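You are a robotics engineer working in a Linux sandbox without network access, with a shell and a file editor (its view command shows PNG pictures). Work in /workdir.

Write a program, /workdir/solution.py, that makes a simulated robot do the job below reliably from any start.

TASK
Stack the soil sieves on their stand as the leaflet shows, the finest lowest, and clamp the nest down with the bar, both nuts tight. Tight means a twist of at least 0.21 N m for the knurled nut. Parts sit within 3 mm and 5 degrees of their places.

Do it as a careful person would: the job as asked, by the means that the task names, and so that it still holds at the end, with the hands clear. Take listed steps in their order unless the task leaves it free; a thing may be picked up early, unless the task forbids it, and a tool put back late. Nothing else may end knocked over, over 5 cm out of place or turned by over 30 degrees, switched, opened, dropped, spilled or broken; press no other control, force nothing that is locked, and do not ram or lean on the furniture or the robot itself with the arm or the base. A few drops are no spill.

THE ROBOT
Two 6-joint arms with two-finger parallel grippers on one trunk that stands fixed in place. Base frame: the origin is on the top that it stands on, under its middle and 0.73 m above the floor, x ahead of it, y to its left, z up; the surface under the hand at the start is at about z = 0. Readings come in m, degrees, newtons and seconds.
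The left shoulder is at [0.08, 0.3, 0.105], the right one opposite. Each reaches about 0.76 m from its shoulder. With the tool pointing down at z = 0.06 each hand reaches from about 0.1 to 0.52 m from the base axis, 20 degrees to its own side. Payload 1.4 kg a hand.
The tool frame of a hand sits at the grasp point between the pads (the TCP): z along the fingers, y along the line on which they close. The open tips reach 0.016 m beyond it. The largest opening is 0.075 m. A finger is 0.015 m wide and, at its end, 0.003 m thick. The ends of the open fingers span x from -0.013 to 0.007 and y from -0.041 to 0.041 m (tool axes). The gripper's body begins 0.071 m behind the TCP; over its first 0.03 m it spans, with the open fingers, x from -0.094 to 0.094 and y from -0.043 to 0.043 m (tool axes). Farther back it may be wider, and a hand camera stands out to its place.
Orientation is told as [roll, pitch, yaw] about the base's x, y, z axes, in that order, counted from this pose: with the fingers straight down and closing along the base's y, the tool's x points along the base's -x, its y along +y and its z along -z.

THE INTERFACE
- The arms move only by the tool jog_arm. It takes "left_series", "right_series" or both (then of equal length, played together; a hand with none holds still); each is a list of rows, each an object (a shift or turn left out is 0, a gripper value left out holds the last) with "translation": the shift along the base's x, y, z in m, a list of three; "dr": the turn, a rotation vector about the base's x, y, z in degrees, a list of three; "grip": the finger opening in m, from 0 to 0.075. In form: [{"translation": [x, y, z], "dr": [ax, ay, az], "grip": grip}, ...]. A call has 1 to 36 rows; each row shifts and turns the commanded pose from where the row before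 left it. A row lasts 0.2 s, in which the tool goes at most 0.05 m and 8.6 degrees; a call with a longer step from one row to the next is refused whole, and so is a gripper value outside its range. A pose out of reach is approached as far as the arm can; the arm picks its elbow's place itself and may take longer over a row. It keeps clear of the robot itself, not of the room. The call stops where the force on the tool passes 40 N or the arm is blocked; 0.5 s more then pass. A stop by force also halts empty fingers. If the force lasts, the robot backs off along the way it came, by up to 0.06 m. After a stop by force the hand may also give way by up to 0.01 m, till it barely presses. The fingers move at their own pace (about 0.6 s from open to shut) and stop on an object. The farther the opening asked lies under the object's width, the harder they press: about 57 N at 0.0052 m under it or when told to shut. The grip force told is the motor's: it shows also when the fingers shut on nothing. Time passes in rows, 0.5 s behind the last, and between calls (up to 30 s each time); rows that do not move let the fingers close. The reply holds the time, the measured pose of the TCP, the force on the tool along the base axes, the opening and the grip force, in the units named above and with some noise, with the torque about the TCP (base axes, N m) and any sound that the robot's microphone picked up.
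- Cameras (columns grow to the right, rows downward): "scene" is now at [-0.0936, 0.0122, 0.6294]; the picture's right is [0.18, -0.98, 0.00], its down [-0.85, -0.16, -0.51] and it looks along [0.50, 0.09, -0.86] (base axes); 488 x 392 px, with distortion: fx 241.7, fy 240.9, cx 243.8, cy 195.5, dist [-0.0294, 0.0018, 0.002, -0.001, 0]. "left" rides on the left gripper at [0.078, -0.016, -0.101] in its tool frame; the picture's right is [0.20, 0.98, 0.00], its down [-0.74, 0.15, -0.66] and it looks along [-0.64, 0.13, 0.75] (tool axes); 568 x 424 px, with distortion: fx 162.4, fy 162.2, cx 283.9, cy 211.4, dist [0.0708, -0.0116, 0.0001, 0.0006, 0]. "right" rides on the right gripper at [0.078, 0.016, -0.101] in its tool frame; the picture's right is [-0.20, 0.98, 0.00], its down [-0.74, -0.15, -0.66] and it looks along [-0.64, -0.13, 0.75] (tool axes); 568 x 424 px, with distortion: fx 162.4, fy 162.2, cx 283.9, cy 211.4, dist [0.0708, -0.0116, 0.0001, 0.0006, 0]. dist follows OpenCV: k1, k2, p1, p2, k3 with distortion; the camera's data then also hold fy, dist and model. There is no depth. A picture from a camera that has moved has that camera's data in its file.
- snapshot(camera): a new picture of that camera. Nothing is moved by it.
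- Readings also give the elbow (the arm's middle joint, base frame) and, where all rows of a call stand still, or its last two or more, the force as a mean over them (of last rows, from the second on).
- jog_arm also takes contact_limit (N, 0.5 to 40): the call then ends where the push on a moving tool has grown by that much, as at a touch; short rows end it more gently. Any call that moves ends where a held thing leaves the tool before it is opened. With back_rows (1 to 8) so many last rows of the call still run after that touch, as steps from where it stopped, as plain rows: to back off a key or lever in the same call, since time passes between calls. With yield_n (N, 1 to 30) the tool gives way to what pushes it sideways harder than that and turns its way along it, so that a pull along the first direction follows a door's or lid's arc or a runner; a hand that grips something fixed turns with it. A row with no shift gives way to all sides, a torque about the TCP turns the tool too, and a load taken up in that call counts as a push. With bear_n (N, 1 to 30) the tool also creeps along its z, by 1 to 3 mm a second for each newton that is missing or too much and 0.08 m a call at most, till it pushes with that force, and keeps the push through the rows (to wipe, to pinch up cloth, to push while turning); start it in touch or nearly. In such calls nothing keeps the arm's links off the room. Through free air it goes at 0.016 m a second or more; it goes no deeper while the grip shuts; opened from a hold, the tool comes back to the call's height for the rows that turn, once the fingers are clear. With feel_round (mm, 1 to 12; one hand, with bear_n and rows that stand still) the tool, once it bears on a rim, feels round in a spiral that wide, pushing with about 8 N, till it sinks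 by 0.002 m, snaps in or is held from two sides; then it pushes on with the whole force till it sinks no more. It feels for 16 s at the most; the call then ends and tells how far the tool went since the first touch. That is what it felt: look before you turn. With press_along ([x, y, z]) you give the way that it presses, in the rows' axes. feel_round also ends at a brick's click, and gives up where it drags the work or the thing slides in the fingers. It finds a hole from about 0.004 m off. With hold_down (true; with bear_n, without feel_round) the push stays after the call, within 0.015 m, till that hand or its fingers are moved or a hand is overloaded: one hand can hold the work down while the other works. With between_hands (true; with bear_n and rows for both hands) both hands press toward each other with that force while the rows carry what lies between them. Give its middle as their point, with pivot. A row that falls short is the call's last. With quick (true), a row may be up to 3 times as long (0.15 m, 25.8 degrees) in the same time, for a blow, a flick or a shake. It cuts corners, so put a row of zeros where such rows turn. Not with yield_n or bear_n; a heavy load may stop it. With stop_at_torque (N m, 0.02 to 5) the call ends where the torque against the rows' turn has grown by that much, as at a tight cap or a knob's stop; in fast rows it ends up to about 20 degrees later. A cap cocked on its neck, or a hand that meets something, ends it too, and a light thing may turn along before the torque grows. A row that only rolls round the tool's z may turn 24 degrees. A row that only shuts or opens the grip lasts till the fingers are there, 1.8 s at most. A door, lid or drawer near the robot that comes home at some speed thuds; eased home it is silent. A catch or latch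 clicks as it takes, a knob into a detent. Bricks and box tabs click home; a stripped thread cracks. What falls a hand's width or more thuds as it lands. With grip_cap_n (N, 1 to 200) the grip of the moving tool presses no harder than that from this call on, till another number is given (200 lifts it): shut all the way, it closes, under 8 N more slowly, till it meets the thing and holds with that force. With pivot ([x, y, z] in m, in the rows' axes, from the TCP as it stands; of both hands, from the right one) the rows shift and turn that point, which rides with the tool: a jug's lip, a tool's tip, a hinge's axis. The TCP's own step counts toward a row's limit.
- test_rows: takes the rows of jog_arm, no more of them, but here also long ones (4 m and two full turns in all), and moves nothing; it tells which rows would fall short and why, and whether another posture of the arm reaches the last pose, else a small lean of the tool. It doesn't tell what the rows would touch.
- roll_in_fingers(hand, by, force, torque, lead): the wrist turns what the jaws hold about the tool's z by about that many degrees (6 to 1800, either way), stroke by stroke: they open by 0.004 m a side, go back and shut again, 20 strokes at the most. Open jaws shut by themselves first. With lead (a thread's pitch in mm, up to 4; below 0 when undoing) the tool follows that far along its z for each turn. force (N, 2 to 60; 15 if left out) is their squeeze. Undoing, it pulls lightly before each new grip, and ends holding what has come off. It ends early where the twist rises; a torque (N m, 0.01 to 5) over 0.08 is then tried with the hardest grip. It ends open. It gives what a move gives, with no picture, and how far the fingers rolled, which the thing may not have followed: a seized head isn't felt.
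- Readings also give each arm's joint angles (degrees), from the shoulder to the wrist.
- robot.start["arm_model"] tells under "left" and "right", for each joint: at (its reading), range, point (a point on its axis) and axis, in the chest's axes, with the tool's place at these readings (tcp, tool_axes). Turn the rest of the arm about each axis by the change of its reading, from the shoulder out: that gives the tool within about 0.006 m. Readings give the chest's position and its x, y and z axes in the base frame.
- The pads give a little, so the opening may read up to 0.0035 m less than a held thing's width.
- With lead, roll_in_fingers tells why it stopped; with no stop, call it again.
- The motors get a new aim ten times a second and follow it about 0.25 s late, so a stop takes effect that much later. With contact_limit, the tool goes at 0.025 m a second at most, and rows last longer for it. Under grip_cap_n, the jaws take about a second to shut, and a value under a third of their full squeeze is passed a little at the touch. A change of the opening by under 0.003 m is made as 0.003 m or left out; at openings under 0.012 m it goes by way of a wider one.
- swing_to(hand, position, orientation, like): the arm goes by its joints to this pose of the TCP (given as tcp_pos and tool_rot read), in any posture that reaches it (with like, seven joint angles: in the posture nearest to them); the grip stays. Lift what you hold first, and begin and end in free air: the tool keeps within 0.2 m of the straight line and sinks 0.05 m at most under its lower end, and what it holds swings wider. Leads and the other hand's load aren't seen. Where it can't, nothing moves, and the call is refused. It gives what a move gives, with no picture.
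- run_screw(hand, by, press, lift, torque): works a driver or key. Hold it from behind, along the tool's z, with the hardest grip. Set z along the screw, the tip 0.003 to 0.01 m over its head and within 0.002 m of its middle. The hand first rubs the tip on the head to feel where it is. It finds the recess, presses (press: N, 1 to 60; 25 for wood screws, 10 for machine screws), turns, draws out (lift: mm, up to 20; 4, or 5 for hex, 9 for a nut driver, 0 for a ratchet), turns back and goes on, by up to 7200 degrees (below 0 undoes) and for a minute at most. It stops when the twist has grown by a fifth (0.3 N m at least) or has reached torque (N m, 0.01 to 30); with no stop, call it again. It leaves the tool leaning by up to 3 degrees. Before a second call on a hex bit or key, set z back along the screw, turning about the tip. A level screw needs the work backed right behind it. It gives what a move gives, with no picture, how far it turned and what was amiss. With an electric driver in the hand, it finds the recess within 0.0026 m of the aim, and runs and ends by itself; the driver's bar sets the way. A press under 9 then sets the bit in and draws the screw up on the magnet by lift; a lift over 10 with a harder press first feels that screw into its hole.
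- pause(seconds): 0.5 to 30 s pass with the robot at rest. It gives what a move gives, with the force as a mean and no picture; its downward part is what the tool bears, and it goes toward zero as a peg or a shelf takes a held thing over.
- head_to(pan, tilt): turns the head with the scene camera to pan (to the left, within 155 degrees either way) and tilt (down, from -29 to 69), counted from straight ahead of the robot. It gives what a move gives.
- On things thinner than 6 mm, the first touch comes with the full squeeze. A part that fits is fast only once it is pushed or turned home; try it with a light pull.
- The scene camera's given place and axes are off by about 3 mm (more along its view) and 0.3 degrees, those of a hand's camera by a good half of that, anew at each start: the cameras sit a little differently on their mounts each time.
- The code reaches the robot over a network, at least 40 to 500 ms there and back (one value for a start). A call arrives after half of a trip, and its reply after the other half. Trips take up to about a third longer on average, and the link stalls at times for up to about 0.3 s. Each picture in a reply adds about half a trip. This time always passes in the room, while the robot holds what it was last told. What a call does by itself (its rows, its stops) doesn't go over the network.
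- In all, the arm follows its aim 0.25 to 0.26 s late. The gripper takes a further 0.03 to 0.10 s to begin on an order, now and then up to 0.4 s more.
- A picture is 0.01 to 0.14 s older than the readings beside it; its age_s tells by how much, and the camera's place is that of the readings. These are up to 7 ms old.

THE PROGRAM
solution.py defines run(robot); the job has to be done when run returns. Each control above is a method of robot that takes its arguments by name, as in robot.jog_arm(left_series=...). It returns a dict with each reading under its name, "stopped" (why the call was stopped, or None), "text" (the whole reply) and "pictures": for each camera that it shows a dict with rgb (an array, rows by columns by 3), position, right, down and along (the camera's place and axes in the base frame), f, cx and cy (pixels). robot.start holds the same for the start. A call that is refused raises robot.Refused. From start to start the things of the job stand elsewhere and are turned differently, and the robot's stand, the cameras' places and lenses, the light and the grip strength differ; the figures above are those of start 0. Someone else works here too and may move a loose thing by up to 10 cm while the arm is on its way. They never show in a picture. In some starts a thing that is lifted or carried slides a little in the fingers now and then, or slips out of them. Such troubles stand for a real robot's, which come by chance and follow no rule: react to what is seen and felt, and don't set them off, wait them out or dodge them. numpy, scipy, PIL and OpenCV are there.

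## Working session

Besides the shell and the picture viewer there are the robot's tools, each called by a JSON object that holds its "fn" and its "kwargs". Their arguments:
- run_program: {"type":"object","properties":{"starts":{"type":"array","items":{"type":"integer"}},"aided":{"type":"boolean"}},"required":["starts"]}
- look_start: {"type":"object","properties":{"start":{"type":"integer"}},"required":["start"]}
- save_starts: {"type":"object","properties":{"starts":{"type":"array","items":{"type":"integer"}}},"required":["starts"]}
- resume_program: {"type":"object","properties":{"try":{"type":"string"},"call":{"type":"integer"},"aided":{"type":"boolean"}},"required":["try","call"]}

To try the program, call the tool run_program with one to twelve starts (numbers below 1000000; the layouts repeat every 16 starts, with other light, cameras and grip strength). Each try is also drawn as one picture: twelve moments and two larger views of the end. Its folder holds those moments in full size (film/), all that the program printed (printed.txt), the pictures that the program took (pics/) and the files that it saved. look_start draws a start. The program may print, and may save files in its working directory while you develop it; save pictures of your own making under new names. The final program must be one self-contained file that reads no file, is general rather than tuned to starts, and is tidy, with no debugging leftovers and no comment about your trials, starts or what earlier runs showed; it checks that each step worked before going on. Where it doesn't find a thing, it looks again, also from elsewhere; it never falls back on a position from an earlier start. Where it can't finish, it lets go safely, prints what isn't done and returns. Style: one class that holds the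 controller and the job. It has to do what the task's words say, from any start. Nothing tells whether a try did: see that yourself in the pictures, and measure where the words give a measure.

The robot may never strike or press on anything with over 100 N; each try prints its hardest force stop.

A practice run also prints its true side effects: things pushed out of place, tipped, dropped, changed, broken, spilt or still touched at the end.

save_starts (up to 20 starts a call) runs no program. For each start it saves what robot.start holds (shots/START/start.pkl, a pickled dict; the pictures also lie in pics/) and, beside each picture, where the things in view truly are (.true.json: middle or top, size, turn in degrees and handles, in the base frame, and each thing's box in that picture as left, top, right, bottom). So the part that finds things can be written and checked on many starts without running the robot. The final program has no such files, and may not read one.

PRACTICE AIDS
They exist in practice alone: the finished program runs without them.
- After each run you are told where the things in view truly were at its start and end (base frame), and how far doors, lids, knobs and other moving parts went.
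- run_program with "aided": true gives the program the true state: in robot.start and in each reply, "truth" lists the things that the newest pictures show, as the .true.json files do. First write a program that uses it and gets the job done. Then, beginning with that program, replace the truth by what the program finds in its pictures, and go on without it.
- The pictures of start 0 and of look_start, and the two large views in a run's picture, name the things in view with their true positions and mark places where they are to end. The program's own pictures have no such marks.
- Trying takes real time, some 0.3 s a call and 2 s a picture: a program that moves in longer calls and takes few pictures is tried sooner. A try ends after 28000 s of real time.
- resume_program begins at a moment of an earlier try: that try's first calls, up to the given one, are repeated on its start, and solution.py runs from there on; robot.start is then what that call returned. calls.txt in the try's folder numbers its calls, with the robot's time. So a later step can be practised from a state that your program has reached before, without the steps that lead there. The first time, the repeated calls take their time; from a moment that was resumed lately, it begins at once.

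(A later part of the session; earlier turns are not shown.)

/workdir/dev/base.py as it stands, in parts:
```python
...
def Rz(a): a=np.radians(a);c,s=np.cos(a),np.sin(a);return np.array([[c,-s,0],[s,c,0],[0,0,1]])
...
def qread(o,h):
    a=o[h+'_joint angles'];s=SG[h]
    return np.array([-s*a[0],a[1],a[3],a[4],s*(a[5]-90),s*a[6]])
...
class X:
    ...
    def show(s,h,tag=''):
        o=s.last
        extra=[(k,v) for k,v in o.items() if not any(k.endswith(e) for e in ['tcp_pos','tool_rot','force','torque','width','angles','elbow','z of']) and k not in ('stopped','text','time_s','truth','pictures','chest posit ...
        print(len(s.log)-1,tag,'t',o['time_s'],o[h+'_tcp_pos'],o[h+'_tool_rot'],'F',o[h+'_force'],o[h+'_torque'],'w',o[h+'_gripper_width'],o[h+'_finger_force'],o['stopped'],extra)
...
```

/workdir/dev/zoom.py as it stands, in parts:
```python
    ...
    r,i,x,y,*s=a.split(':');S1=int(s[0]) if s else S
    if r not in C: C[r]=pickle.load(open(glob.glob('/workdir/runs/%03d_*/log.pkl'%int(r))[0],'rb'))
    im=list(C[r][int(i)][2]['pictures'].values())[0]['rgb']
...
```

View /workdir/dev/sheet.png

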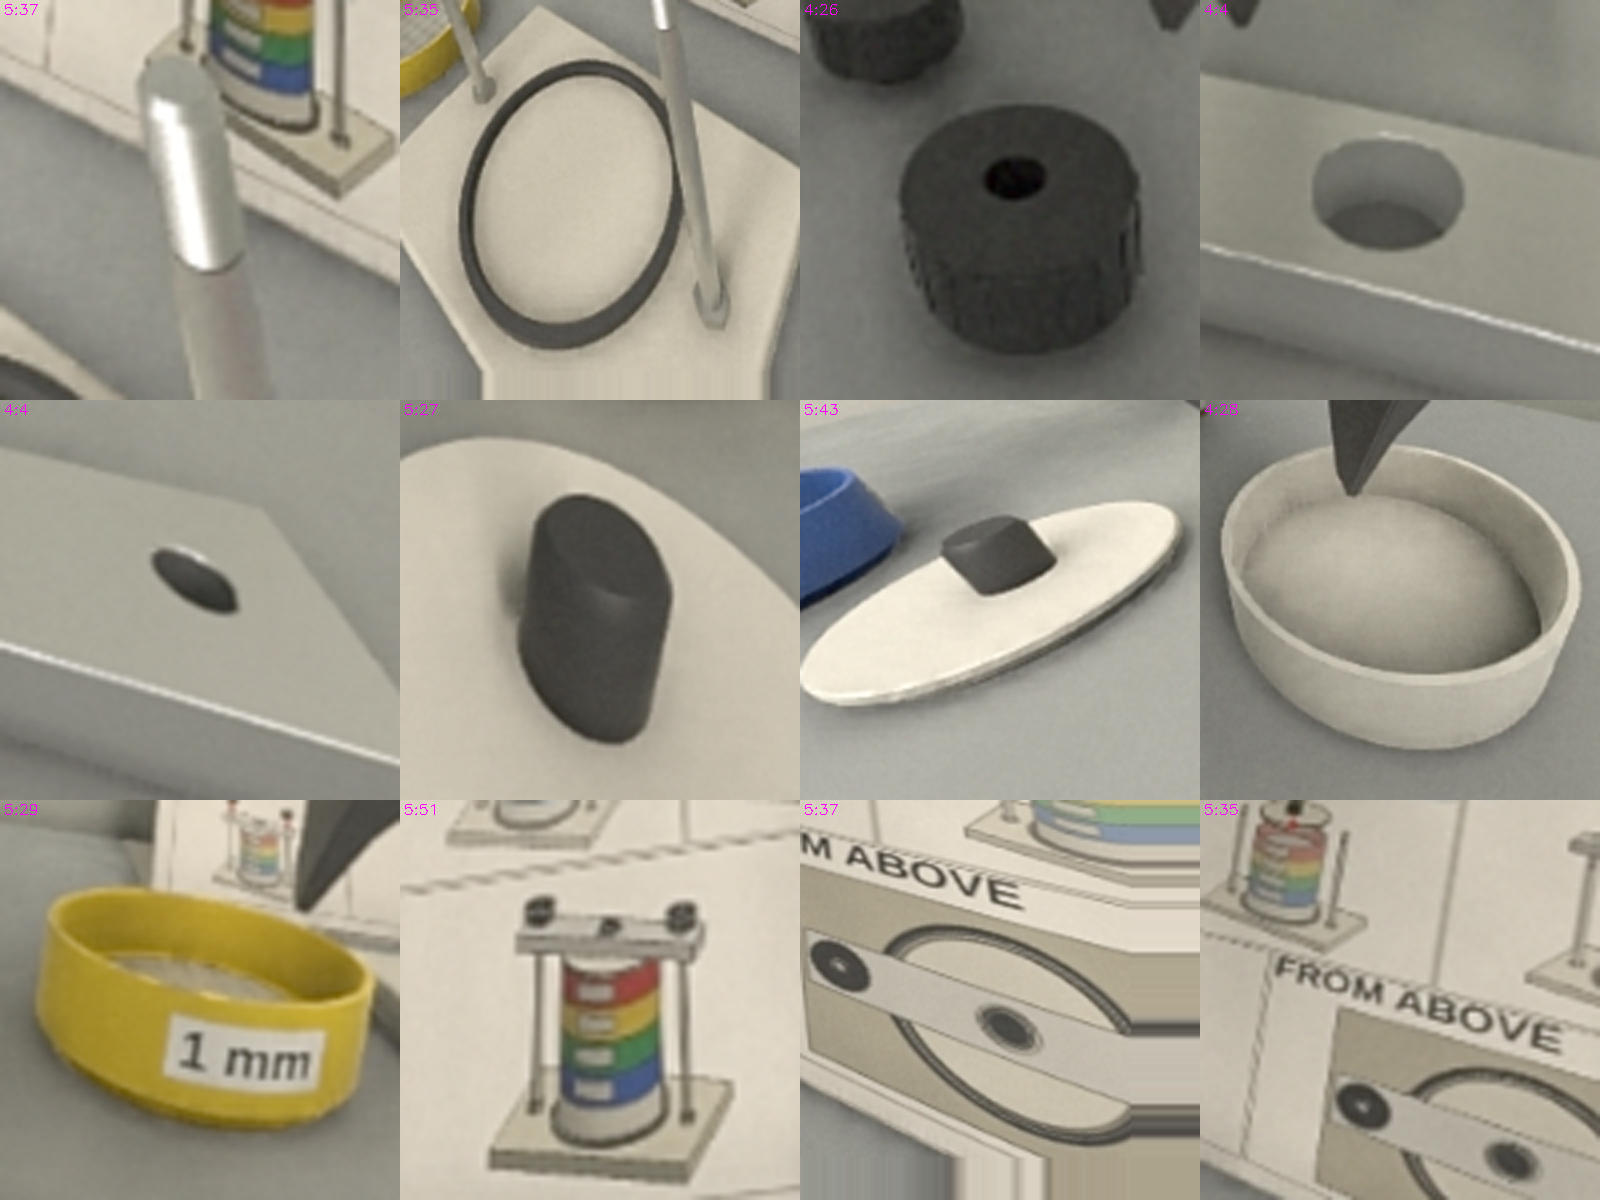

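```bash
cd /workdir; cat > dev/vis0.py <<'E'
import numpy as np, cv2, pickle, glob
from scipy.spatial.transform import Rotation as Rot
from scipy.ndimage import map_coordinates
from base import *
def frame(p=(0,0,0),R=np.eye(3)):
    T=np.eye(4);T[:3,:3]=R;T[:3,3]=p;return T
inv=np.linalg.inv
def app(T,P): return np.asarray(P)@T[:3,:3].T+T[:3,3]
def camT(p): 
    R=np.array([p['right'],p['down'],p['along']]).T
    return frame(p['position'],Rot.from_matrix(R).as_matrix())
def proj(p,P):
    z=np.maximum(P[...,2],1e-3);x=P[...,0]/z;y=P[...,1]/z;r2=x*x+y*y
    k1,k2,p1,p2,k3=p['dist'];r=np.minimum(r2,5);k=1+r*(k1+r*(k2+r*k3))
    return np.stack([p['f']*(x*k+2*p1*x*y+p2*(r+2*x*x))+p['cx'],p['fy']*(y*k+p1*(r+2*y*y)+2*p2*x*y)+p['cy']],-1)
def rays(p,uv):
    K=np.array([[p['f'],0,p['cx']],[0,p['fy'],p['cy']],[0,0,1]])
    x=cv2.undistortPointsIter(np.asarray(uv,float).reshape(-1,1,2),K,np.array(p['dist']),None,None,(3,20,1e-9))[:,0]
    return np.c_[x,np.ones(len(x))]
COL=dict(table=(140,140,140),plate=(215,210,195),black=(48,48,48),hole=(10,10,10),steel=(170,170,165),pan=(210,208,200),lid=(225,222,210),blue=(35,70,160),green=(25,110,50),yellow=(200,165,30),red=(170,40,35),mesh=(125,123,118))
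def lathe(prof,mats,xy=(0,0)):
    "prof: list of (r,z); one material a segment"
    if isinstance(mats,str): mats=[mats]*(len(prof)-1)
    return [('wall' if a[0]==b[0] else 'disc',xy,a,b,m) for a,b,m in zip(prof,prof[1:],mats)]
def cast(shape,o,d):
    n=len(d);T=np.full(n,9.);C=np.tile(np.array(COL['table'],float),(n,1));F=np.full(n,-1)
    def hit(t,ok,col,i):
        ok=ok&(t>0)&(t<T);T[ok]=t[ok];C[ok]=col[ok] if np.ndim(col)>1 else col;F[ok]=i[ok] if np.ndim(i) else i
    with np.errstate(all='ignore'):
      for i,(k,xy,a,b,m) in enumerate(shape):
        col=np.array(COL[m],float);q=o[:2]-xy
        if k=='disc':
            t=(a[1]-o[2])/d[:,2];r=np.hypot(*(q+t[:,None]*d[:,:2]).T)
            hit(t,(r>=min(a[0],b[0]))&(r<=max(a[0],b[0])),col,i*4)
        elif k=='wall':
            A=(d[:,:2]**2).sum(1);B=d[:,:2]@q;s=np.sqrt(B*B-A*(q@q-a[0]**2))
            for j,t in enumerate([(-B-s)/A,(-B+s)/A]):
                z=o[2]+t*d[:,2];hit(t,(z>=min(a[1],b[1]))&(z<=max(a[1],b[1])),col*(.85,.75)[j],i*4+j)
        else:
            t0=(np.array(a)-o)/d;t1=(np.array(b)-o)/d;lo=np.minimum(t0,t1);ax=lo.argmax(1)
            hit(lo.max(1),lo.max(1)<np.maximum(t0,t1).min(1),col*np.where(ax==2,1,.8)[:,None],i*4+ax)
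    return T,C,F
def edges(shape,o,n=60):
    P=[];D=[];seen=set()
    def line(a,b,k):
        a=np.array(a,float);b=np.array(b,float);s=(np.arange(k)+.5)/k;P.append(a+s[:,None]*(b-a));D.append(np.tile((b-a)/np.linalg.norm(b-a),(k,1)))
    for k,xy,a,b,m in shape:
        if k=='box':
            for ax in range(3):
                for i in range(4):
                    p=np.array([(a,b)[i&1][(ax+1)%3],(a,b)[i>>1][(ax+2)%3]]);u=np.zeros(3);v=np.zeros(3)
                    u[[(ax+1)%3,(ax+2)%3]]=p;v[:]=u;u[ax]=a[ax];v[ax]=b[ax];line(u,v,[30,20,3][ax])
            continue
        for r,z in (a,b):
            if r>0 and (xy,r,z) not in seen:
                seen.add((xy,r,z));t=np.arange(n)*2*np.pi/n
                P.append(np.c_[xy[0]+r*np.cos(t),xy[1]+r*np.sin(t),np.full(n,z)]);D.append(np.c_[-np.sin(t),np.cos(t),t*0])
        if k=='wall':
            q=o[:2]-xy;ph=np.arctan2(q[1],q[0]);w=np.arccos(min(1,a[0]/np.hypot(*q)))
            for t in (ph-w,ph+w):
                c=np.array(xy)+a[0]*np.array([np.cos(t),np.sin(t)]);line([*c,a[1]],[*c,b[1]],8)
    return np.vstack(P),np.vstack(D)
def measure(pic,shape,T,rng,mask=None):
    "T: body in camera. returns index, normal, found pixel, weight"
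    o=inv(T)[:3,3];P,D=edges(shape,o);Pc=app(T,P);uv=proj(pic,Pc);tg=proj(pic,app(T,P+1e-4*D))-uv
    nm=np.c_[-tg[:,1],tg[:,0]]/np.linalg.norm(tg,axis=1)[:,None]
    H,W=pic['rgb'].shape[:2];ok=(uv>6).all(1)&(uv<[W-6,H-6]).all(1)&(Pc[:,2]>.01)
    if mask is not None: ok&=~mask[np.clip(uv[:,1].astype(int),0,H-1),np.clip(uv[:,0].astype(int),0,W-1)]
    L=np.linalg.norm(P-o,axis=1);ok&=cast(shape,o,(P-o)/L[:,None])[0]>L-.0005
    i=np.flatnonzero(ok)
    if not len(i): return i,nm[i],uv[i],i*0.
    _,Ca,Fa=cast(shape,o,rays(pic,uv[i]+.7*nm[i])@T[:3,:3]);_,Cb,Fb=cast(shape,o,rays(pic,uv[i]-.7*nm[i])@T[:3,:3])
    d=Ca-Cb;k=np.linalg.norm(d,axis=1)>15;i=i[k];d=d[k];uns=((Ca==np.array(COL['steel'])).all(1)|(Cb==np.array(COL['steel'])).all(1)|(abs(Ca-np.array(COL['steel'])*.85)<1e-6).all(1)|(abs(Cb-np.array(COL['steel'])*.85)<1e-6).all(1))[k]
    chroma=d-d.mean(1,keepdims=True);d=np.where(np.linalg.norm(chroma,axis=1,keepdims=True)>45,chroma,d);d/=np.linalg.norm(d,axis=1)[:,None]
    s=np.arange(-rng-1,rng+1.01,.25);X=uv[i,None]+s[None,:,None]*nm[i,None]
    im=pic.setdefault('g',cv2.GaussianBlur(pic['rgb'].astype(np.float32),(0,0),.5))
    V=cv2.remap(im,X[...,0].astype(np.float32),X[...,1].astype(np.float32),cv2.INTER_CUBIC,borderMode=cv2.BORDER_REPLICATE)
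    V=(V*d[:,None]).sum(2);G=V[:,4:]-V[:,:-4];s=s[2:-2];G=np.where(uns[:,None],abs(G),G)
    pk=(G[:,1:-1]>=G[:,2:])&(G[:,1:-1]>G[:,:-2]);S=np.where(pk,np.minimum(G[:,1:-1],40)*np.exp(-.5*(s[1:-1]/(rng*.6))**2),0)
    j=S.argmax(1)+1;a=np.arange(len(j));g=G[a,j];off=s[j]+.25*.5*(G[a,j-1]-G[a,j+1])/np.minimum(G[a,j-1]-2*g+G[a,j+1],-1e-6)
    k=(S.max(1)>0)&(g>4)
    return i[k],nm[i[k]],uv[i[k]]+off[k,None]*nm[i[k]],np.minimum(g[k]/20,1)
def gmask(pic):
    m=np.zeros(pic['rgb'].shape[:2],np.uint8);g=pic['rgb'].max(2)<105;g[:170]=0
    n,l=cv2.connectedComponents(g.astype(np.uint8));return cv2.dilate((l==l[400,283]).astype(np.uint8),np.ones((9,9)))>0
def load(r): return pickle.load(open(glob.glob('/workdir/runs/%03d_*/log.pkl'%r)[0],'rb'))
def picof(L,i): return list(L[i][2]['pictures'].values())[0]
def coarse(pic,shape,T,mask,span=22):
    best=(-1,None)
    for du in range(-span,span+1,4):
        for dv in range(-span,span+1,4):
            T1=frame(R=Rot.from_rotvec([-dv/pic['f'],du/pic['f'],0]).as_matrix())@T
            w=measure(pic,shape,T1,2.5,mask)[3].sum()
            if w>best[0]: best=(w,T1)
    return best[1]
def delta(x,T): return T@frame(x[:3],Rot.from_rotvec(x[3:]).as_matrix())
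def joint(pics,Ts,make,dims,free,rngs,masks):
    from scipy.optimize import least_squares
    for rng in rngs:
        M=[measure(p,make(dims),T,rng,m) for p,T,m in zip(pics,Ts,masks)]
        def res(x):
            sh=make({**dims,**dict(zip(free,x))});out=[]
            for k,(p,T,(i,nm,f,w)) in enumerate(zip(pics,Ts,M)):
                dx=x[len(free)+6*k:][:6];T1=delta(dx,T);P,_=edges(sh,inv(T1)[:3,3])
                out+=[((proj(p,app(T1,P[i]))-f)*nm).sum(1)*w,dx*[100,100,100,10,10,30]]
            return np.concatenate(out+[(x[:len(free)]-[dims[k] for k in free])*300])
        r=least_squares(res,np.r_[[dims[k] for k in free],np.zeros(6*len(pics))],loss='cauchy',f_scale=max(.3,rng/5),x_scale=1e-3,max_nfev=8)
        dims={**dims,**dict(zip(free,r.x))};Ts=[delta(r.x[len(free)+6*k:][:6],T) for k,T in enumerate(Ts)]
    print({k:round(float(dims[k])*1000,2) for k in free},'mad',np.median(abs(r.fun)))
    return dims,Ts
def draw(pics,Ts,shape,masks,O=500,cols=4):
    ims=[]
    for p,T,m in zip(pics,Ts,masks):
        i,nm,f,w=measure(p,shape,T,2,m);P,_=edges(shape,inv(T)[:3,3]);uv=proj(p,app(T,P[i]))
        c=(uv.min(0)+uv.max(0))/2;S=(uv.max(0)-uv.min(0)).max()+20;k=O/S
        im=cv2.warpAffine(p['rgb'],np.array([[-k,0,O/2+k*c[0]],[0,-k,O/2+k*c[1]]]),(O,O),flags=cv2.INTER_CUBIC)
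        for a in uv: cv2.circle(im,tuple(np.round(O/2-k*(a-c)).astype(int).tolist()),1,(255,0,255),-1)
        ims.append(im)
    while len(ims)%cols: ims.append(ims[0]*0)
    cv2.imwrite('/workdir/dev/sheet.png',np.vstack([np.hstack(ims[i:i+cols]) for i in range(0,len(ims),cols)])[:,:,::-1])
E
cat > dev/m_stand.py <<'E'
from vis0 import *
def make(d):
    sh=[('box',(0,0),(-.1,-.0675,d['f']),(.1,.0675,d['h']),'plate')]
    sh+=lathe([(d['ri'],d['h']),(d['ri'],d['rh']),(d['ro'],d['rh']),(d['ro'],d['h'])],'black')
    for s in (-1,1): sh+=lathe([(d['rr'],d['h']+.008),(d['rr'],d['top']),(0,d['top'])],'steel',(s*d['rx'],0))
    return sh
dims=dict(f=.002,h=.012,ri=.052,ro=.056,rh=.018,rr=.004,top=.191,rx=.076)
W=frame([.39,-.018,0],Rz(90))
pics=[];Ts=[];masks=[];ids=[]
for r,ii in [(4,[12,18,20,38,40]),(5,[27,29,33,35,37,39,41,43,47])]:
    L=load(r)
    for i in ii:
        p=picof(L,i);m=gmask(p);T=coarse(p,make(dims),inv(camT(p))@W,m)
        _,(T,)=joint([p],[T],make,dims,[],[6,4,3],[m]);pics.append(p);Ts.append(T);masks.append(m);ids.append((r,i,L[i][2]['last']))
dims,Ts=joint(pics,Ts,make,dims,list(dims),[4,3,2,1.5],masks)
for p,T,(r,i,o) in zip(pics,Ts,ids):
    C=W@inv(T);h='left' if p['position'][1]>0.05 else 'right'
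    E=C@inv(camT(p));t=np.array(o[h+'_tcp_pos'])
    print(r,i,h,qread(o,h),'tcp err',((app(E,t)-t)*1000).round(1),'rot',Rot.from_matrix(E[:3,:3]).as_rotvec(degrees=True).round(1))
draw([pics[k] for k in (1,2,8,9,5,11,12,4)],[Ts[k] for k in (1,2,8,9,5,11,12,4)],make(dims),[masks[k] for k in (1,2,8,9,5,11,12,4)],420)
E
cd dev; time python3 m_stand.py
```

```text
{} mad 0.2275038387794302
{} mad 0.5674352816593076
{} mad 0.4658199487831472
{} mad 0.31457592393065853
{} mad 0.5469556975533865
{} mad 0.41610804364311027
{} mad 0.4890295345108383
{} mad 0.33654890126602155
{} mad 0.5751427989785383
{} mad 0.6527706291438893
{} mad 0.4808905427063665
{} mad 0.37669893380730635
{} mad 0.27966983912584426
{} mad 0.5362440429667468
{'f': 0.86, 'h': 12.43, 'ri': 53.09, 'ro': 57.36, 'rh': 20.51, 'rr': 4.34, 'top': 187.11, 'rx': 76.04} mad 0.2205114472981523
4 12 left [-22.9  22.1  92.7  64.5  -0.4  -2.6] tcp err [ 0.2 -0.8 -4.3] rot [-1.2 -0.6 -0.4]
4 18 left [-35.   21.7  54.7  78.5  -2.   -4.6] tcp err [-0.7  0.1 -2.1] rot [-0.9 -0.3 -1. ]
4 20 left [-41.3  22.4  54.1  69.2  -2.2  -2.9] tcp err [-5.8  1.7 -4.1] rot [-1.3 -1.3 -1.4]
4 38 right [ 37.4  -9.7 105.7  63.6  -1.3  -2.7] tcp err [-14.7 -14.6   6.1] rot [ -1.1 -12.4  -2.8]
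4 40 right [ 31.7 -27.5 111.2  72.5  32.8  51. ] tcp err [-5.6 -4.  -3.7] rot [ 0.1  5.8 -0.6]
5 27 left [-12.8 -34.  144.4  30.1   2.1   2. ] tcp err [-1.1 -2.8 -1.5] rot [-0.4 -0.5 -1. ]
5 29 left [-25.3 -27.7 144.6  19.5  10.2  10.6] tcp err [-0.9 -2.4 -2.1] rot [-0.3 -0.1 -1.3]
5 33 right [ 28.9 -27.1 108.1  63.   20.2  25. ] tcp err [-4.  -4.1 -6.7] rot [0.8 5.7 0.1]
5 35 right [32.  19.5 58.  73.7  8.9 15.7] tcp err [-2.9 -4.2 -9. ] rot [ 0.1  5.1 -0.9]
5 37 right [32.5 11.6 71.9 53.6 11.4 12.4] tcp err [  0.8   4.3 -21.2] rot [-0.8  4.7  3.2]
5 39 right [ 48.4 -22.4  98.8  64.2 -11.  -14. ] tcp err [ -0.5  -7.7 -13.5] rot [-0.1  5.3  0.5]
5 41 right [54.3 15.6 91.6 62.9 -2.3 -9.6] tcp err [-0.7 -4.5 -7. ] rot [-4.9  4.1 -2.2]
5 43 right [ 57.5  15.2 101.1  41.7 -10.6 -24.8] tcp err [  2.6   6.1 -21.5] rot [-6.   0.3 -7.7]
5 47 right [ 59.7 -21.3  97.7  67.9 -18.2 -24.4] tcp err [ -2.1  -4.3 -12.7] rot [-1.6  5.1 -0. ]
real	0m37.873s
user	0m41.076s
sys	0m0.423s
```

View /workdir/dev/sheet.png

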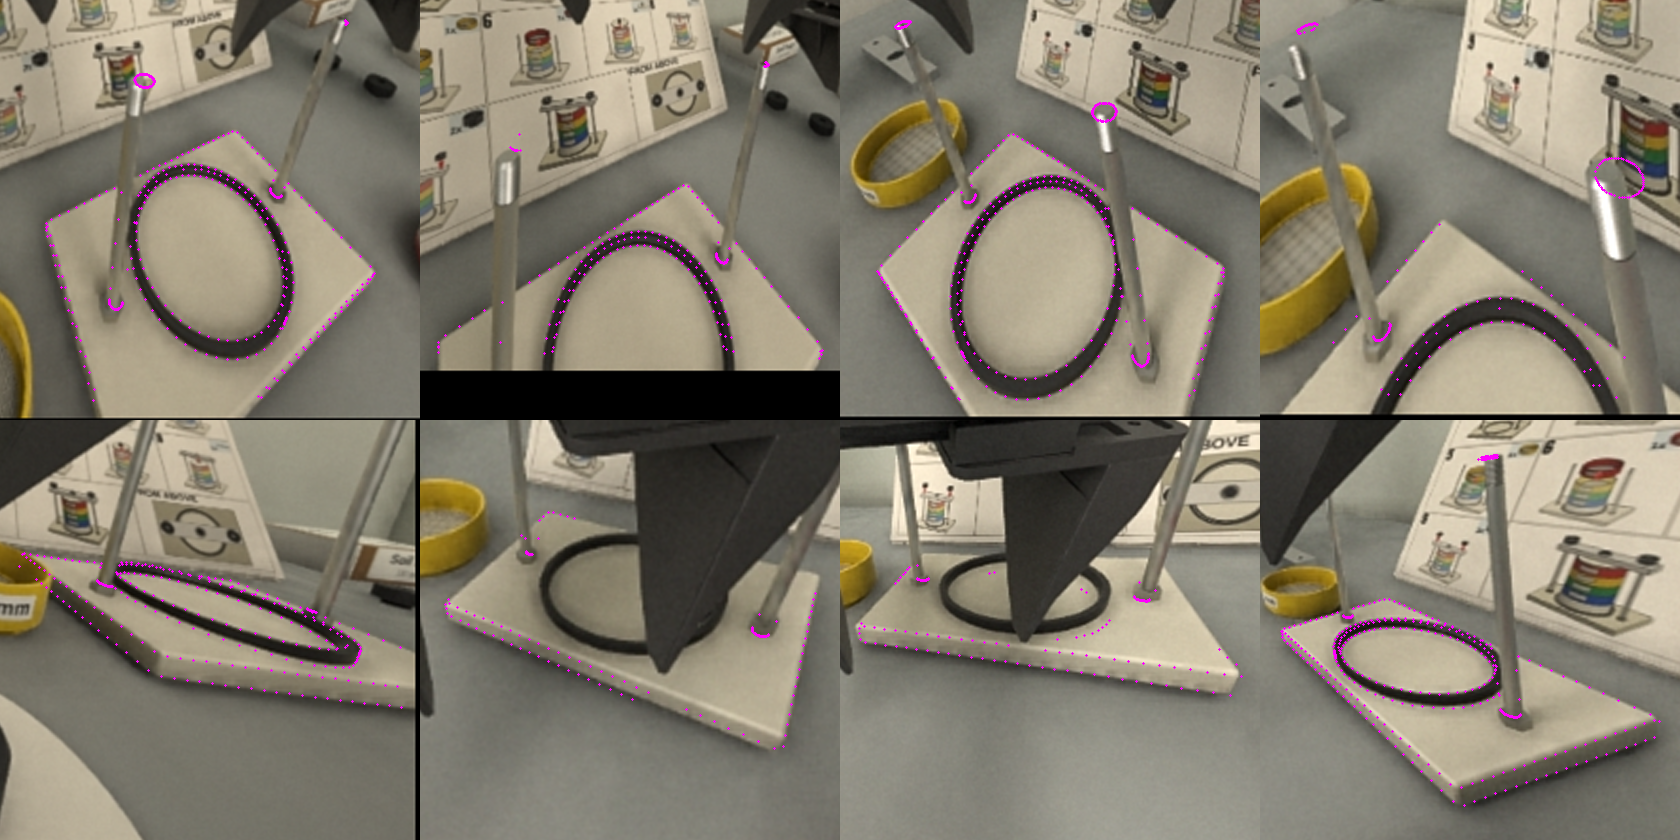

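```bash
cd /workdir; cat > dev/vis.py <<'E'
import numpy as np, cv2, pickle, glob
from types import SimpleNamespace as Rec
from scipy.spatial.transform import Rotation as Rot
from base import *
def frame(p=(0,0,0),R=np.eye(3)):
    T=np.eye(4);T[:3,:3]=R;T[:3,3]=p;return T
inv=np.linalg.inv
def app(T,P): return np.asarray(P)@T[:3,:3].T+T[:3,3]
def view_of(p):
    R=Rot.from_matrix(np.array([p['right'],p['down'],p['along']]).T).as_matrix()
    rgb=p['rgb'].astype(np.float32)
    return Rec(pose=frame(p['position'],R),K=np.array([[p['f'],0,p['cx']],[0,p['fy'],p['cy']],[0,0,1]]),dist=np.array(p['dist'],float),
               rgb=rgb,fine=cv2.GaussianBlur(rgb,(0,0),.6),soft=cv2.GaussianBlur(rgb,(0,0),1.3),hidden=np.zeros(rgb.shape[:2],bool))
def proj(v,P):
    z=np.maximum(P[...,2],1e-3);x=P[...,0]/z;y=P[...,1]/z;r=np.minimum(x*x+y*y,5)
    k1,k2,p1,p2,k3=v.dist;k=1+r*(k1+r*(k2+r*k3))
    return np.stack([v.K[0,0]*(x*k+2*p1*x*y+p2*(r+2*x*x))+v.K[0,2],v.K[1,1]*(y*k+p1*(r+2*y*y)+2*p2*x*y)+v.K[1,2]],-1)
def rays(v,uv):
    x=cv2.undistortPointsIter(np.asarray(uv,float).reshape(-1,1,2),v.K,v.dist,None,None,(3,20,1e-9))[:,0]
    return np.c_[x,np.ones(len(x))]
def pick(im,uv):
    uv=uv.astype(np.float32)
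    return cv2.remap(im,uv[...,0],uv[...,1],cv2.INTER_LINEAR,borderMode=cv2.BORDER_REPLICATE)
# red, green, blue, and 1 for bare metal
COL=dict(table=(140,140,140,0),plate=(215,210,195,0),black=(48,48,48,0),hole=(10,10,10,0),steel=(170,170,165,1),pan=(210,208,200,0),lid=(225,222,210,0),blue=(35,70,160,0),green=(25,110,50,0),yellow=(200,165,30,0),red=(170,40,35,0),mesh=(125,123,118,0))
def lathe(prof,mats,xy=(0,0)):
    if isinstance(mats,str): mats=[mats]*(len(prof)-1)
    return [('wall' if a[0]==b[0] else 'disc',xy,a,b,m) for a,b,m in zip(prof,prof[1:],mats)]
def cast(bodies,dirs):
    n=len(dirs);T=np.full(n,9.);C=np.tile(np.array(COL['table'],float),(n,1));F=np.full(n,-1)
    def hit(t,ok,col,shade,i):
        ok=ok&(t>0)&(t<T)
        if ok.any(): T[ok]=t[ok];C[ok]=np.array(col)*[shade,shade,shade,1];F[ok]=i
    with np.errstate(all='ignore'):
      for bi,(shape,pose) in enumerate(bodies):
        o=inv(pose)[:3,3];d=dirs@pose[:3,:3];A=(d[:,:2]**2).sum(1)
        for i,(k,xy,a,b,m) in enumerate(shape):
            q=o[:2]-xy;i=bi*1000+i*4
            if k=='disc':
                t=(a[1]-o[2])/d[:,2];r=np.hypot(*(q+t[:,None]*d[:,:2]).T)
                hit(t,(r>=min(a[0],b[0]))&(r<=max(a[0],b[0])),COL[m],1,i)
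            elif k=='wall':
                B=d[:,:2]@q;s=np.sqrt(B*B-A*(q@q-a[0]**2))
                for j,t in enumerate([(-B-s)/A,(-B+s)/A]):
                    z=o[2]+t*d[:,2];hit(t,(z>=min(a[1],b[1]))&(z<=max(a[1],b[1])),COL[m],(.85,.75)[j],i+j)
            else:
                t0=(np.array(a)-o)/d;t1=(np.array(b)-o)/d;lo=np.minimum(t0,t1);t=lo.max(1);ok=t<np.maximum(t0,t1).min(1)
                for j in range(3): hit(t,ok&(lo[:,j]==t),COL[m],(.8,.8,1)[j],i+j)
    return T,C,F
def edges(shape,o,step,counts=None):
    P=[];D=[];seen=set();N=[]
    def count(length,at,least):
        k=counts[len(N)] if counts else int(np.clip(length/(step*np.linalg.norm(at-o)),least,120));N.append(k);return k
    def line(a,b):
        a=np.array(a,float);b=np.array(b,float);k=count(np.linalg.norm(b-a),(a+b)/2,1);s=(np.arange(k)+.5)/k;P.append(a+s[:,None]*(b-a));D.append(np.tile((b-a)/np.linalg.norm(b-a),(k,1)))
    for k,xy,a,b,m in shape:
        if k=='box':
            for ax in range(3):
                for i in range(4):
                    p=np.array([(a,b)[i&1][(ax+1)%3],(a,b)[i>>1][(ax+2)%3]]);u=np.zeros(3);v=np.zeros(3)
                    u[[(ax+1)%3,(ax+2)%3]]=p;v[:]=u;u[ax]=a[ax];v[ax]=b[ax];line(u,v)
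            continue
        for r,z in (a,b):
            if r>0 and (xy,r,z) not in seen:
                seen.add((xy,r,z));n=count(6.28*r,np.array([*xy,z]),10);t=np.arange(n)*2*np.pi/n
                P.append(np.c_[xy[0]+r*np.cos(t),xy[1]+r*np.sin(t),np.full(n,z)]);D.append(np.c_[-np.sin(t),np.cos(t),t*0])
        if k=='wall':
            q=o[:2]-xy;ph=np.arctan2(q[1],q[0]);w=np.arccos(min(1,a[0]/np.hypot(*q)))
            for t in (ph-w,ph+w):
                c=np.array(xy)+a[0]*np.array([np.cos(t),np.sin(t)]);line([*c,a[1]],[*c,b[1]])
    return np.vstack(P),np.vstack(D),N
def outline(v,shape,T,others=(),px=3):
    o=inv(T)[:3,3];P,D,N=edges(shape,o,px/v.K[0,0]);Pc=app(T,P);uv=proj(v,Pc);tg=proj(v,app(T,P+1e-4*D))-uv
    nm=np.c_[-tg[:,1],tg[:,0]]/np.maximum(np.linalg.norm(tg,axis=1),1e-12)[:,None]
    H,W=v.hidden.shape;ok=(uv>3).all(1)&(uv<[W-4,H-4]).all(1)&(Pc[:,2]>.01)
    ok&=~v.hidden[np.clip(uv[:,1].astype(int),0,H-1),np.clip(uv[:,0].astype(int),0,W-1)]
    i=np.flatnonzero(ok);bodies=[(shape,T),*others];n=len(i)
    if n:
        L=np.linalg.norm(Pc[i],axis=1)
        t,C,F=cast(bodies,np.vstack([Pc[i]/L[:,None],rays(v,np.vstack([uv[i]+.6*nm[i],uv[i]-.6*nm[i]]))]))
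        d=C[n:2*n,:3]-C[2*n:,:3];metal=(C[n:2*n,3]+C[2*n:,3]>0)&(np.linalg.norm(d,axis=1)<120)
        k=(t[:n]>L-.0006)&(F[n:2*n]!=F[2*n:])&(metal|(np.linalg.norm(d,axis=1)>20))
        i=i[k];d=d[k];metal=metal[k]
        chroma=d-d.mean(1,keepdims=True);hue=np.linalg.norm(chroma,axis=1)>45;d=np.where(hue[:,None],chroma,d);metal&=~hue;d[metal]=1
        size=np.linalg.norm(d,axis=1);d/=size[:,None];size[metal]=40
    else: d=np.zeros((0,3));metal=np.zeros(0,bool);size=np.zeros(0)
    return Rec(i=i,N=N,P=P[i],uv=uv[i],nm=nm[i],d=d,metal=metal,w=np.clip(size/80,.3,1))
def snap(v,e,rng):
    s=np.arange(-rng-1,rng+1.01,.25);V=(pick(v.fine,e.uv[:,None]+s[None,:,None]*e.nm[:,None])*e.d[:,None]).sum(2)
    G=V[:,4:]-V[:,:-4];s=s[2:-2];G=np.where(e.metal[:,None],abs(G),G)
    pk=(G[:,1:-1]>=G[:,2:])&(G[:,1:-1]>G[:,:-2]);S=np.where(pk,np.clip(G[:,1:-1],0,30)*np.exp(-.5*(s[1:-1]/(rng*.6))**2),0)
    j=S.argmax(1)+1;a=np.arange(len(j));g=G[a,j];off=s[j]+.125*(G[a,j-1]-G[a,j+1])/np.minimum(G[a,j-1]-2*g+G[a,j+1],-1e-6)
    w=np.clip((g-3)/12,0,1)*(S.max(1)>0)
    return np.where(w>0,off,0),w
def moved(T,x): return frame(T[:3,3]+x[:3],Rot.from_rotvec(x[3:]).as_matrix()@T[:3,:3])
def twist(T,T0): return np.r_[T[:3,3]-T0[:3,3],Rot.from_matrix(T[:3,:3]@T0[:3,:3].T).as_rotvec()]
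def refine(v,shape,T,T0,cov,others=(),rngs=(3,2,1.5)):
    prior=inv(cov)
    for rng in rngs:
        e=outline(v,shape,T,others)
        if len(e.P)<8: return Rec(pose=T,cov=cov,score=0,n=0)
        off,w0=snap(v,e,rng);goal=e.uv+off[:,None]*e.nm
        for it in range(4):
            Pc=app(T,e.P);uv=proj(v,Pc);r=((goal-uv)*e.nm).sum(1)
            g=np.stack([((proj(v,Pc+d)-uv)*e.nm).sum(1)/1e-5 for d in np.eye(3)*1e-5],1)
            J=np.c_[g,np.cross(Pc-T[:3,3],g)];w=w0*e.w/(1+(r/(rng*.3))**2)/.7**2
            H=J.T@(J*w[:,None])+prior;T=moved(T,np.linalg.solve(H,J.T@(w*r)-prior@twist(T,T0)))
    x=twist(T,T0)
    return Rec(pose=T,cov=inv(H),info=H-prior,score=(e.w*w0*np.exp(-.5*(r/.7)**2)).sum()/e.w.sum(),n=e.w.sum(),far=np.sqrt(x@prior@x))
def search(v,shape,T0,cov,others=(),n=1500,seed=0):
    rng=np.random.default_rng(seed);e=outline(v,shape,T0,others,5)
    if len(e.P)<8: return [T0]
    k=rng.permutation(len(e.P))[:160];P=(e.P[k]@T0[:3,:3].T);Lc=np.linalg.cholesky(cov)
    def score(Z):
        X=Z@Lc.T;uv=proj(v,P@Rot.from_rotvec(X[:,3:]).as_matrix().transpose(0,2,1)+(T0[:3,3]+X[:,:3])[:,None])
        g=((pick(v.soft,uv+1.5*e.nm[k])-pick(v.soft,uv-1.5*e.nm[k]))*e.d[k]).sum(2);g=np.where(e.metal[k],abs(g)*.6,g)
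        return np.tanh(g/(40*e.w[k]))@e.w[k]/e.w[k].sum()-.003*(Z*Z).sum(1)
    Z=rng.normal(size=(n,6))*1.1;Z[0]=0;S=score(Z);top=np.argsort(-S)[:24];Z=Z[top];S=S[top]
    for sg in (.5,.35,.25,.18,.12,.08,.05):
        Y=Z[:,None]+sg*rng.normal(size=(len(Z),30,6));Y[:,0]=Z;SS=score(Y.reshape(-1,6)).reshape(len(Z),-1)
        Z=Y[np.arange(len(Z)),SS.argmax(1)];S=SS.max(1)
    return [moved(T0,Lc@z) for z in Z[np.argsort(-S)[:3]]]
def fit(v,shape,T0,cov,others=()):
    return max((refine(v,shape,T,T0,cov,others) for T in search(v,shape,T0,cov,others)),key=lambda f:f.score-.003*f.far**2 if f.n else -1)
def skew(a): return np.array([[0,-a[2],a[1]],[a[2],0,-a[0]],[-a[1],a[0],0]])
def lever(a):
    A=np.eye(6);A[:3,3:]=-skew(a);return A
def armcov(T0,mm=6,deg=3.5):
    A=lever(T0[:3,3]-np.array([0,-.008,.126]));return A@np.diag([(mm/1e3)**2]*3+[np.radians(deg)**2]*3)@A.T
def gmask(v):
    g=v.rgb.max(2)<105;g[:170]=0
    n,l=cv2.connectedComponents(g.astype(np.uint8));v.hidden=cv2.dilate((l==l[400,283]).astype(np.uint8),np.ones((9,9)))>0
def load(r): return pickle.load(open(glob.glob('/workdir/runs/%03d_*/log.pkl'%r)[0],'rb'))
def picof(L,i):
    v=view_of(list(L[i][2]['pictures'].values())[0]);v.name=list(L[i][2]['pictures'])[0];v.last=L[i][2].get('last',L[i][2])
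    if v.name!='scene': gmask(v)
    return v
def joint(vs,Ts,make,dims,free,rngs=(2,1.5,1.5)):
    from scipy.optimize import least_squares
    for rng in rngs:
        E=[outline(v,make(dims),T) for v,T in zip(vs,Ts)];M=[snap(v,e,rng) for v,e in zip(vs,E)]
        def res(x):
            sh=make({**dims,**dict(zip(free,x))});out=[]
            for k,(v,T,e,(off,w)) in enumerate(zip(vs,Ts,E,M)):
                dx=x[len(free)+6*k:][:6];T1=moved(T,dx);P=edges(sh,inv(T1)[:3,3],0,e.N)[0]
                out+=[(((proj(v,app(T1,P[e.i]))-e.uv)*e.nm).sum(1)-off)*w*e.w,dx*[100,100,100,30,30,30]]
            return np.concatenate(out+[(x[:len(free)]-[dims[k] for k in free])*300])
        r=least_squares(res,np.r_[[dims[k] for k in free],np.zeros(6*len(vs))],loss='cauchy',f_scale=max(.3,rng/5),x_scale=1e-3,max_nfev=6)
        dims={**dims,**dict(zip(free,r.x))};Ts=[moved(T,r.x[len(free)+6*k:][:6]) for k,T in enumerate(Ts)]
    print({k:round(float(dims[k])*1000,2) for k in free},'mad',np.median(abs(r.fun)))
    return dims,Ts
def draw(vs,Ts,shape,O=400,cols=4):
    ims=[]
    for v,T in zip(vs,Ts):
        uv=outline(v,shape,T).uv
        c=(uv.min(0)+uv.max(0))/2;S=(uv.max(0)-uv.min(0)).max()+20;k=O/S
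        im=cv2.warpAffine(v.rgb.astype(np.uint8),np.array([[-k,0,O/2+k*c[0]],[0,-k,O/2+k*c[1]]]),(O,O),flags=cv2.INTER_CUBIC)
        for a in uv: cv2.circle(im,tuple(np.round(O/2-k*(a-c)).astype(int).tolist()),1,(255,0,255),-1)
        ims.append(im)
    while len(ims)%cols: ims.append(ims[0]*0)
    cv2.imwrite('/workdir/dev/sheet.png',np.vstack([np.hstack(ims[i:i+cols]) for i in range(0,len(ims),cols)])[:,:,::-1])
def err(v,W,T):
    E=W@inv(T)@inv(v.pose);t=np.array(v.last[v.name+'_tcp_pos'])
    return ((app(E,t)-t)*1000).round(1),Rot.from_matrix(E[:3,:3]).as_rotvec(degrees=True).round(1)
E
cat > dev/m_stand.py <<'E'
from vis import *
import time
def make(d):
    sh=[('box',(0,0),(-d['a'],-d['b'],d['f']),(d['a'],d['b'],d['h']),'plate')]
    sh+=lathe([(d['ri'],d['h']),(d['ri'],d['rh']),(d['ro'],d['rh']),(d['ro'],d['h'])],'black')
    for s in (-1,1): sh+=lathe([(d['rr'],d['h']+.008),(d['rr'],d['tb']),(d['rt'],d['tb']),(d['rt'],d['top']),(0,d['top'])],'steel',(s*d['rx'],0))
    return sh
dims=dict(a=.1,b=.0675,f=.001,h=.012,ri=.053,ro=.057,rh=.020,rr=.0045,rt=.004,tb=.176,top=.191,rx=.076)
W=frame([.39,-.018,0],Rz(90))
vs=[];Ts=[]
for r,ii in [(4,[12,14,18,20,38,40,42]),(5,[27,29,33,35,37,39,41,43,47])]:
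    L=load(r)
    for i in ii:
        v=picof(L,i);T0=inv(v.pose)@W;t=time.time();f=fit(v,make(dims),T0,armcov(T0))
        print(r,i,v.name,qread(v.last,v.name),*err(v,W,f.pose),round(f.score,2),round(f.n),round(f.far,1),round(time.time()-t,2))
        vs.append(v);Ts.append(f.pose)
k=[2,3,5,7,8,9,10,11,12,13,15]
dims,T2=joint([vs[i] for i in k],[Ts[i] for i in k],make,dims,[d for d in dims if d not in('a',)])
for i,T in zip(k,T2): Ts[i]=T
k=(2,3,10,11,7,13,14,5)
draw([vs[i] for i in k],[Ts[i] for i in k],make(dims))
E
cd dev; export OMP_NUM_THREADS=1; time python3 m_stand.py
```

```text
4 12 left [-22.9  22.1  92.7  64.5  -0.4  -2.6] [-2.   0.5  1.5] [-0.1 -0.9 -0. ] 0.82 105 0.5 0.08
4 14 left [-14.3  12.7 105.1  38.4  -4.   -9.2] [-1.2 -0.5 -3.8] [-0.7 -0.8 -0.4] 0.62 223 0.7 0.13
4 18 left [-35.   21.7  54.7  78.5  -2.   -4.6] [-2.3 -3.4 -1.5] [-0.1 -0.4 -0.1] 0.67 322 0.7 0.13
4 20 left [-41.3  22.4  54.1  69.2  -2.2  -2.9] [ 0.  -7.1 -1.2] [ 0.9  0.4 -0.4] 0.64 219 1.2 0.13
4 38 right [ 37.4  -9.7 105.7  63.6  -1.3  -2.7] [-5.7 -2.9 -2.9] [-0.8  5.5 -2.1] 0.9 59 2.0 0.09
4 40 right [ 31.7 -27.5 111.2  72.5  32.8  51. ] [-6.3 -2.  -7.4] [ 0.2  5.3 -0.9] 0.77 273 2.3 0.14
4 42 right [ 31.7 -27.5 111.2  72.5  32.8  51. ] [-6.6 -1.8 -7.5] [ 0.3  5.3 -1. ] 0.78 272 2.3 0.13
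5 27 left [-12.8 -34.  144.4  30.1   2.1   2. ] [-1.  -3.9 -2.5] [-0.5 -0.4 -0.8] 0.66 253 0.8 0.14
5 29 left [-25.3 -27.7 144.6  19.5  10.2  10.6] [ 0.3 -3.6 -3.6] [-0.4 -0.2 -1.3] 0.66 292 0.9 0.14
5 33 right [ 28.9 -27.1 108.1  63.   20.2  25. ] [-4.1 -3.2 -7.6] [ 0.8  5.7 -0. ] 0.77 262 2.3 0.14
5 35 right [32.  19.5 58.  73.7  8.9 15.7] [-2.1 -2.2 -8.5] [-0.4  5.5 -1.3] 0.68 343 2.3 0.14
5 37 right [32.5 11.6 71.9 53.6 11.4 12.4] [ -0.6  -3.6 -10.5] [-0.9  6.  -0.4] 0.59 178 2.7 0.1
5 39 right [ 48.4 -22.4  98.8  64.2 -11.  -14. ] [-2.1 -0.9 -9.5] [-1.3  5.6 -0.4] 0.77 270 2.4 0.13
5 41 right [54.3 15.6 91.6 62.9 -2.3 -9.6] [  0.4 -10.2  -7.3] [-1.6  5.6 -2.5] 0.84 125 2.8 0.12
5 43 right [ 57.5  15.2 101.1  41.7 -10.6 -24.8] [  3.1 -11.3 -14.3] [-1.6  5.7 -1.7] 0.76 189 3.6 0.13
5 47 right [ 59.7 -21.3  97.7  67.9 -18.2 -24.4] [ -1.   -3.  -11.1] [-1.8  5.5 -0.2] 0.77 290 2.7 0.13
{'b': 67.66, 'f': 1.23, 'h': 12.91, 'ri': 52.92, 'ro': 57.49, 'rh': 20.69, 'rr': 3.95, 'rt': 3.88, 'tb': 174.5, 'top': 188.95, 'rx': 78.33} mad 0.15190708215334536
real	0m17.664s
user	0m17.063s
sys	0m0.653s
```

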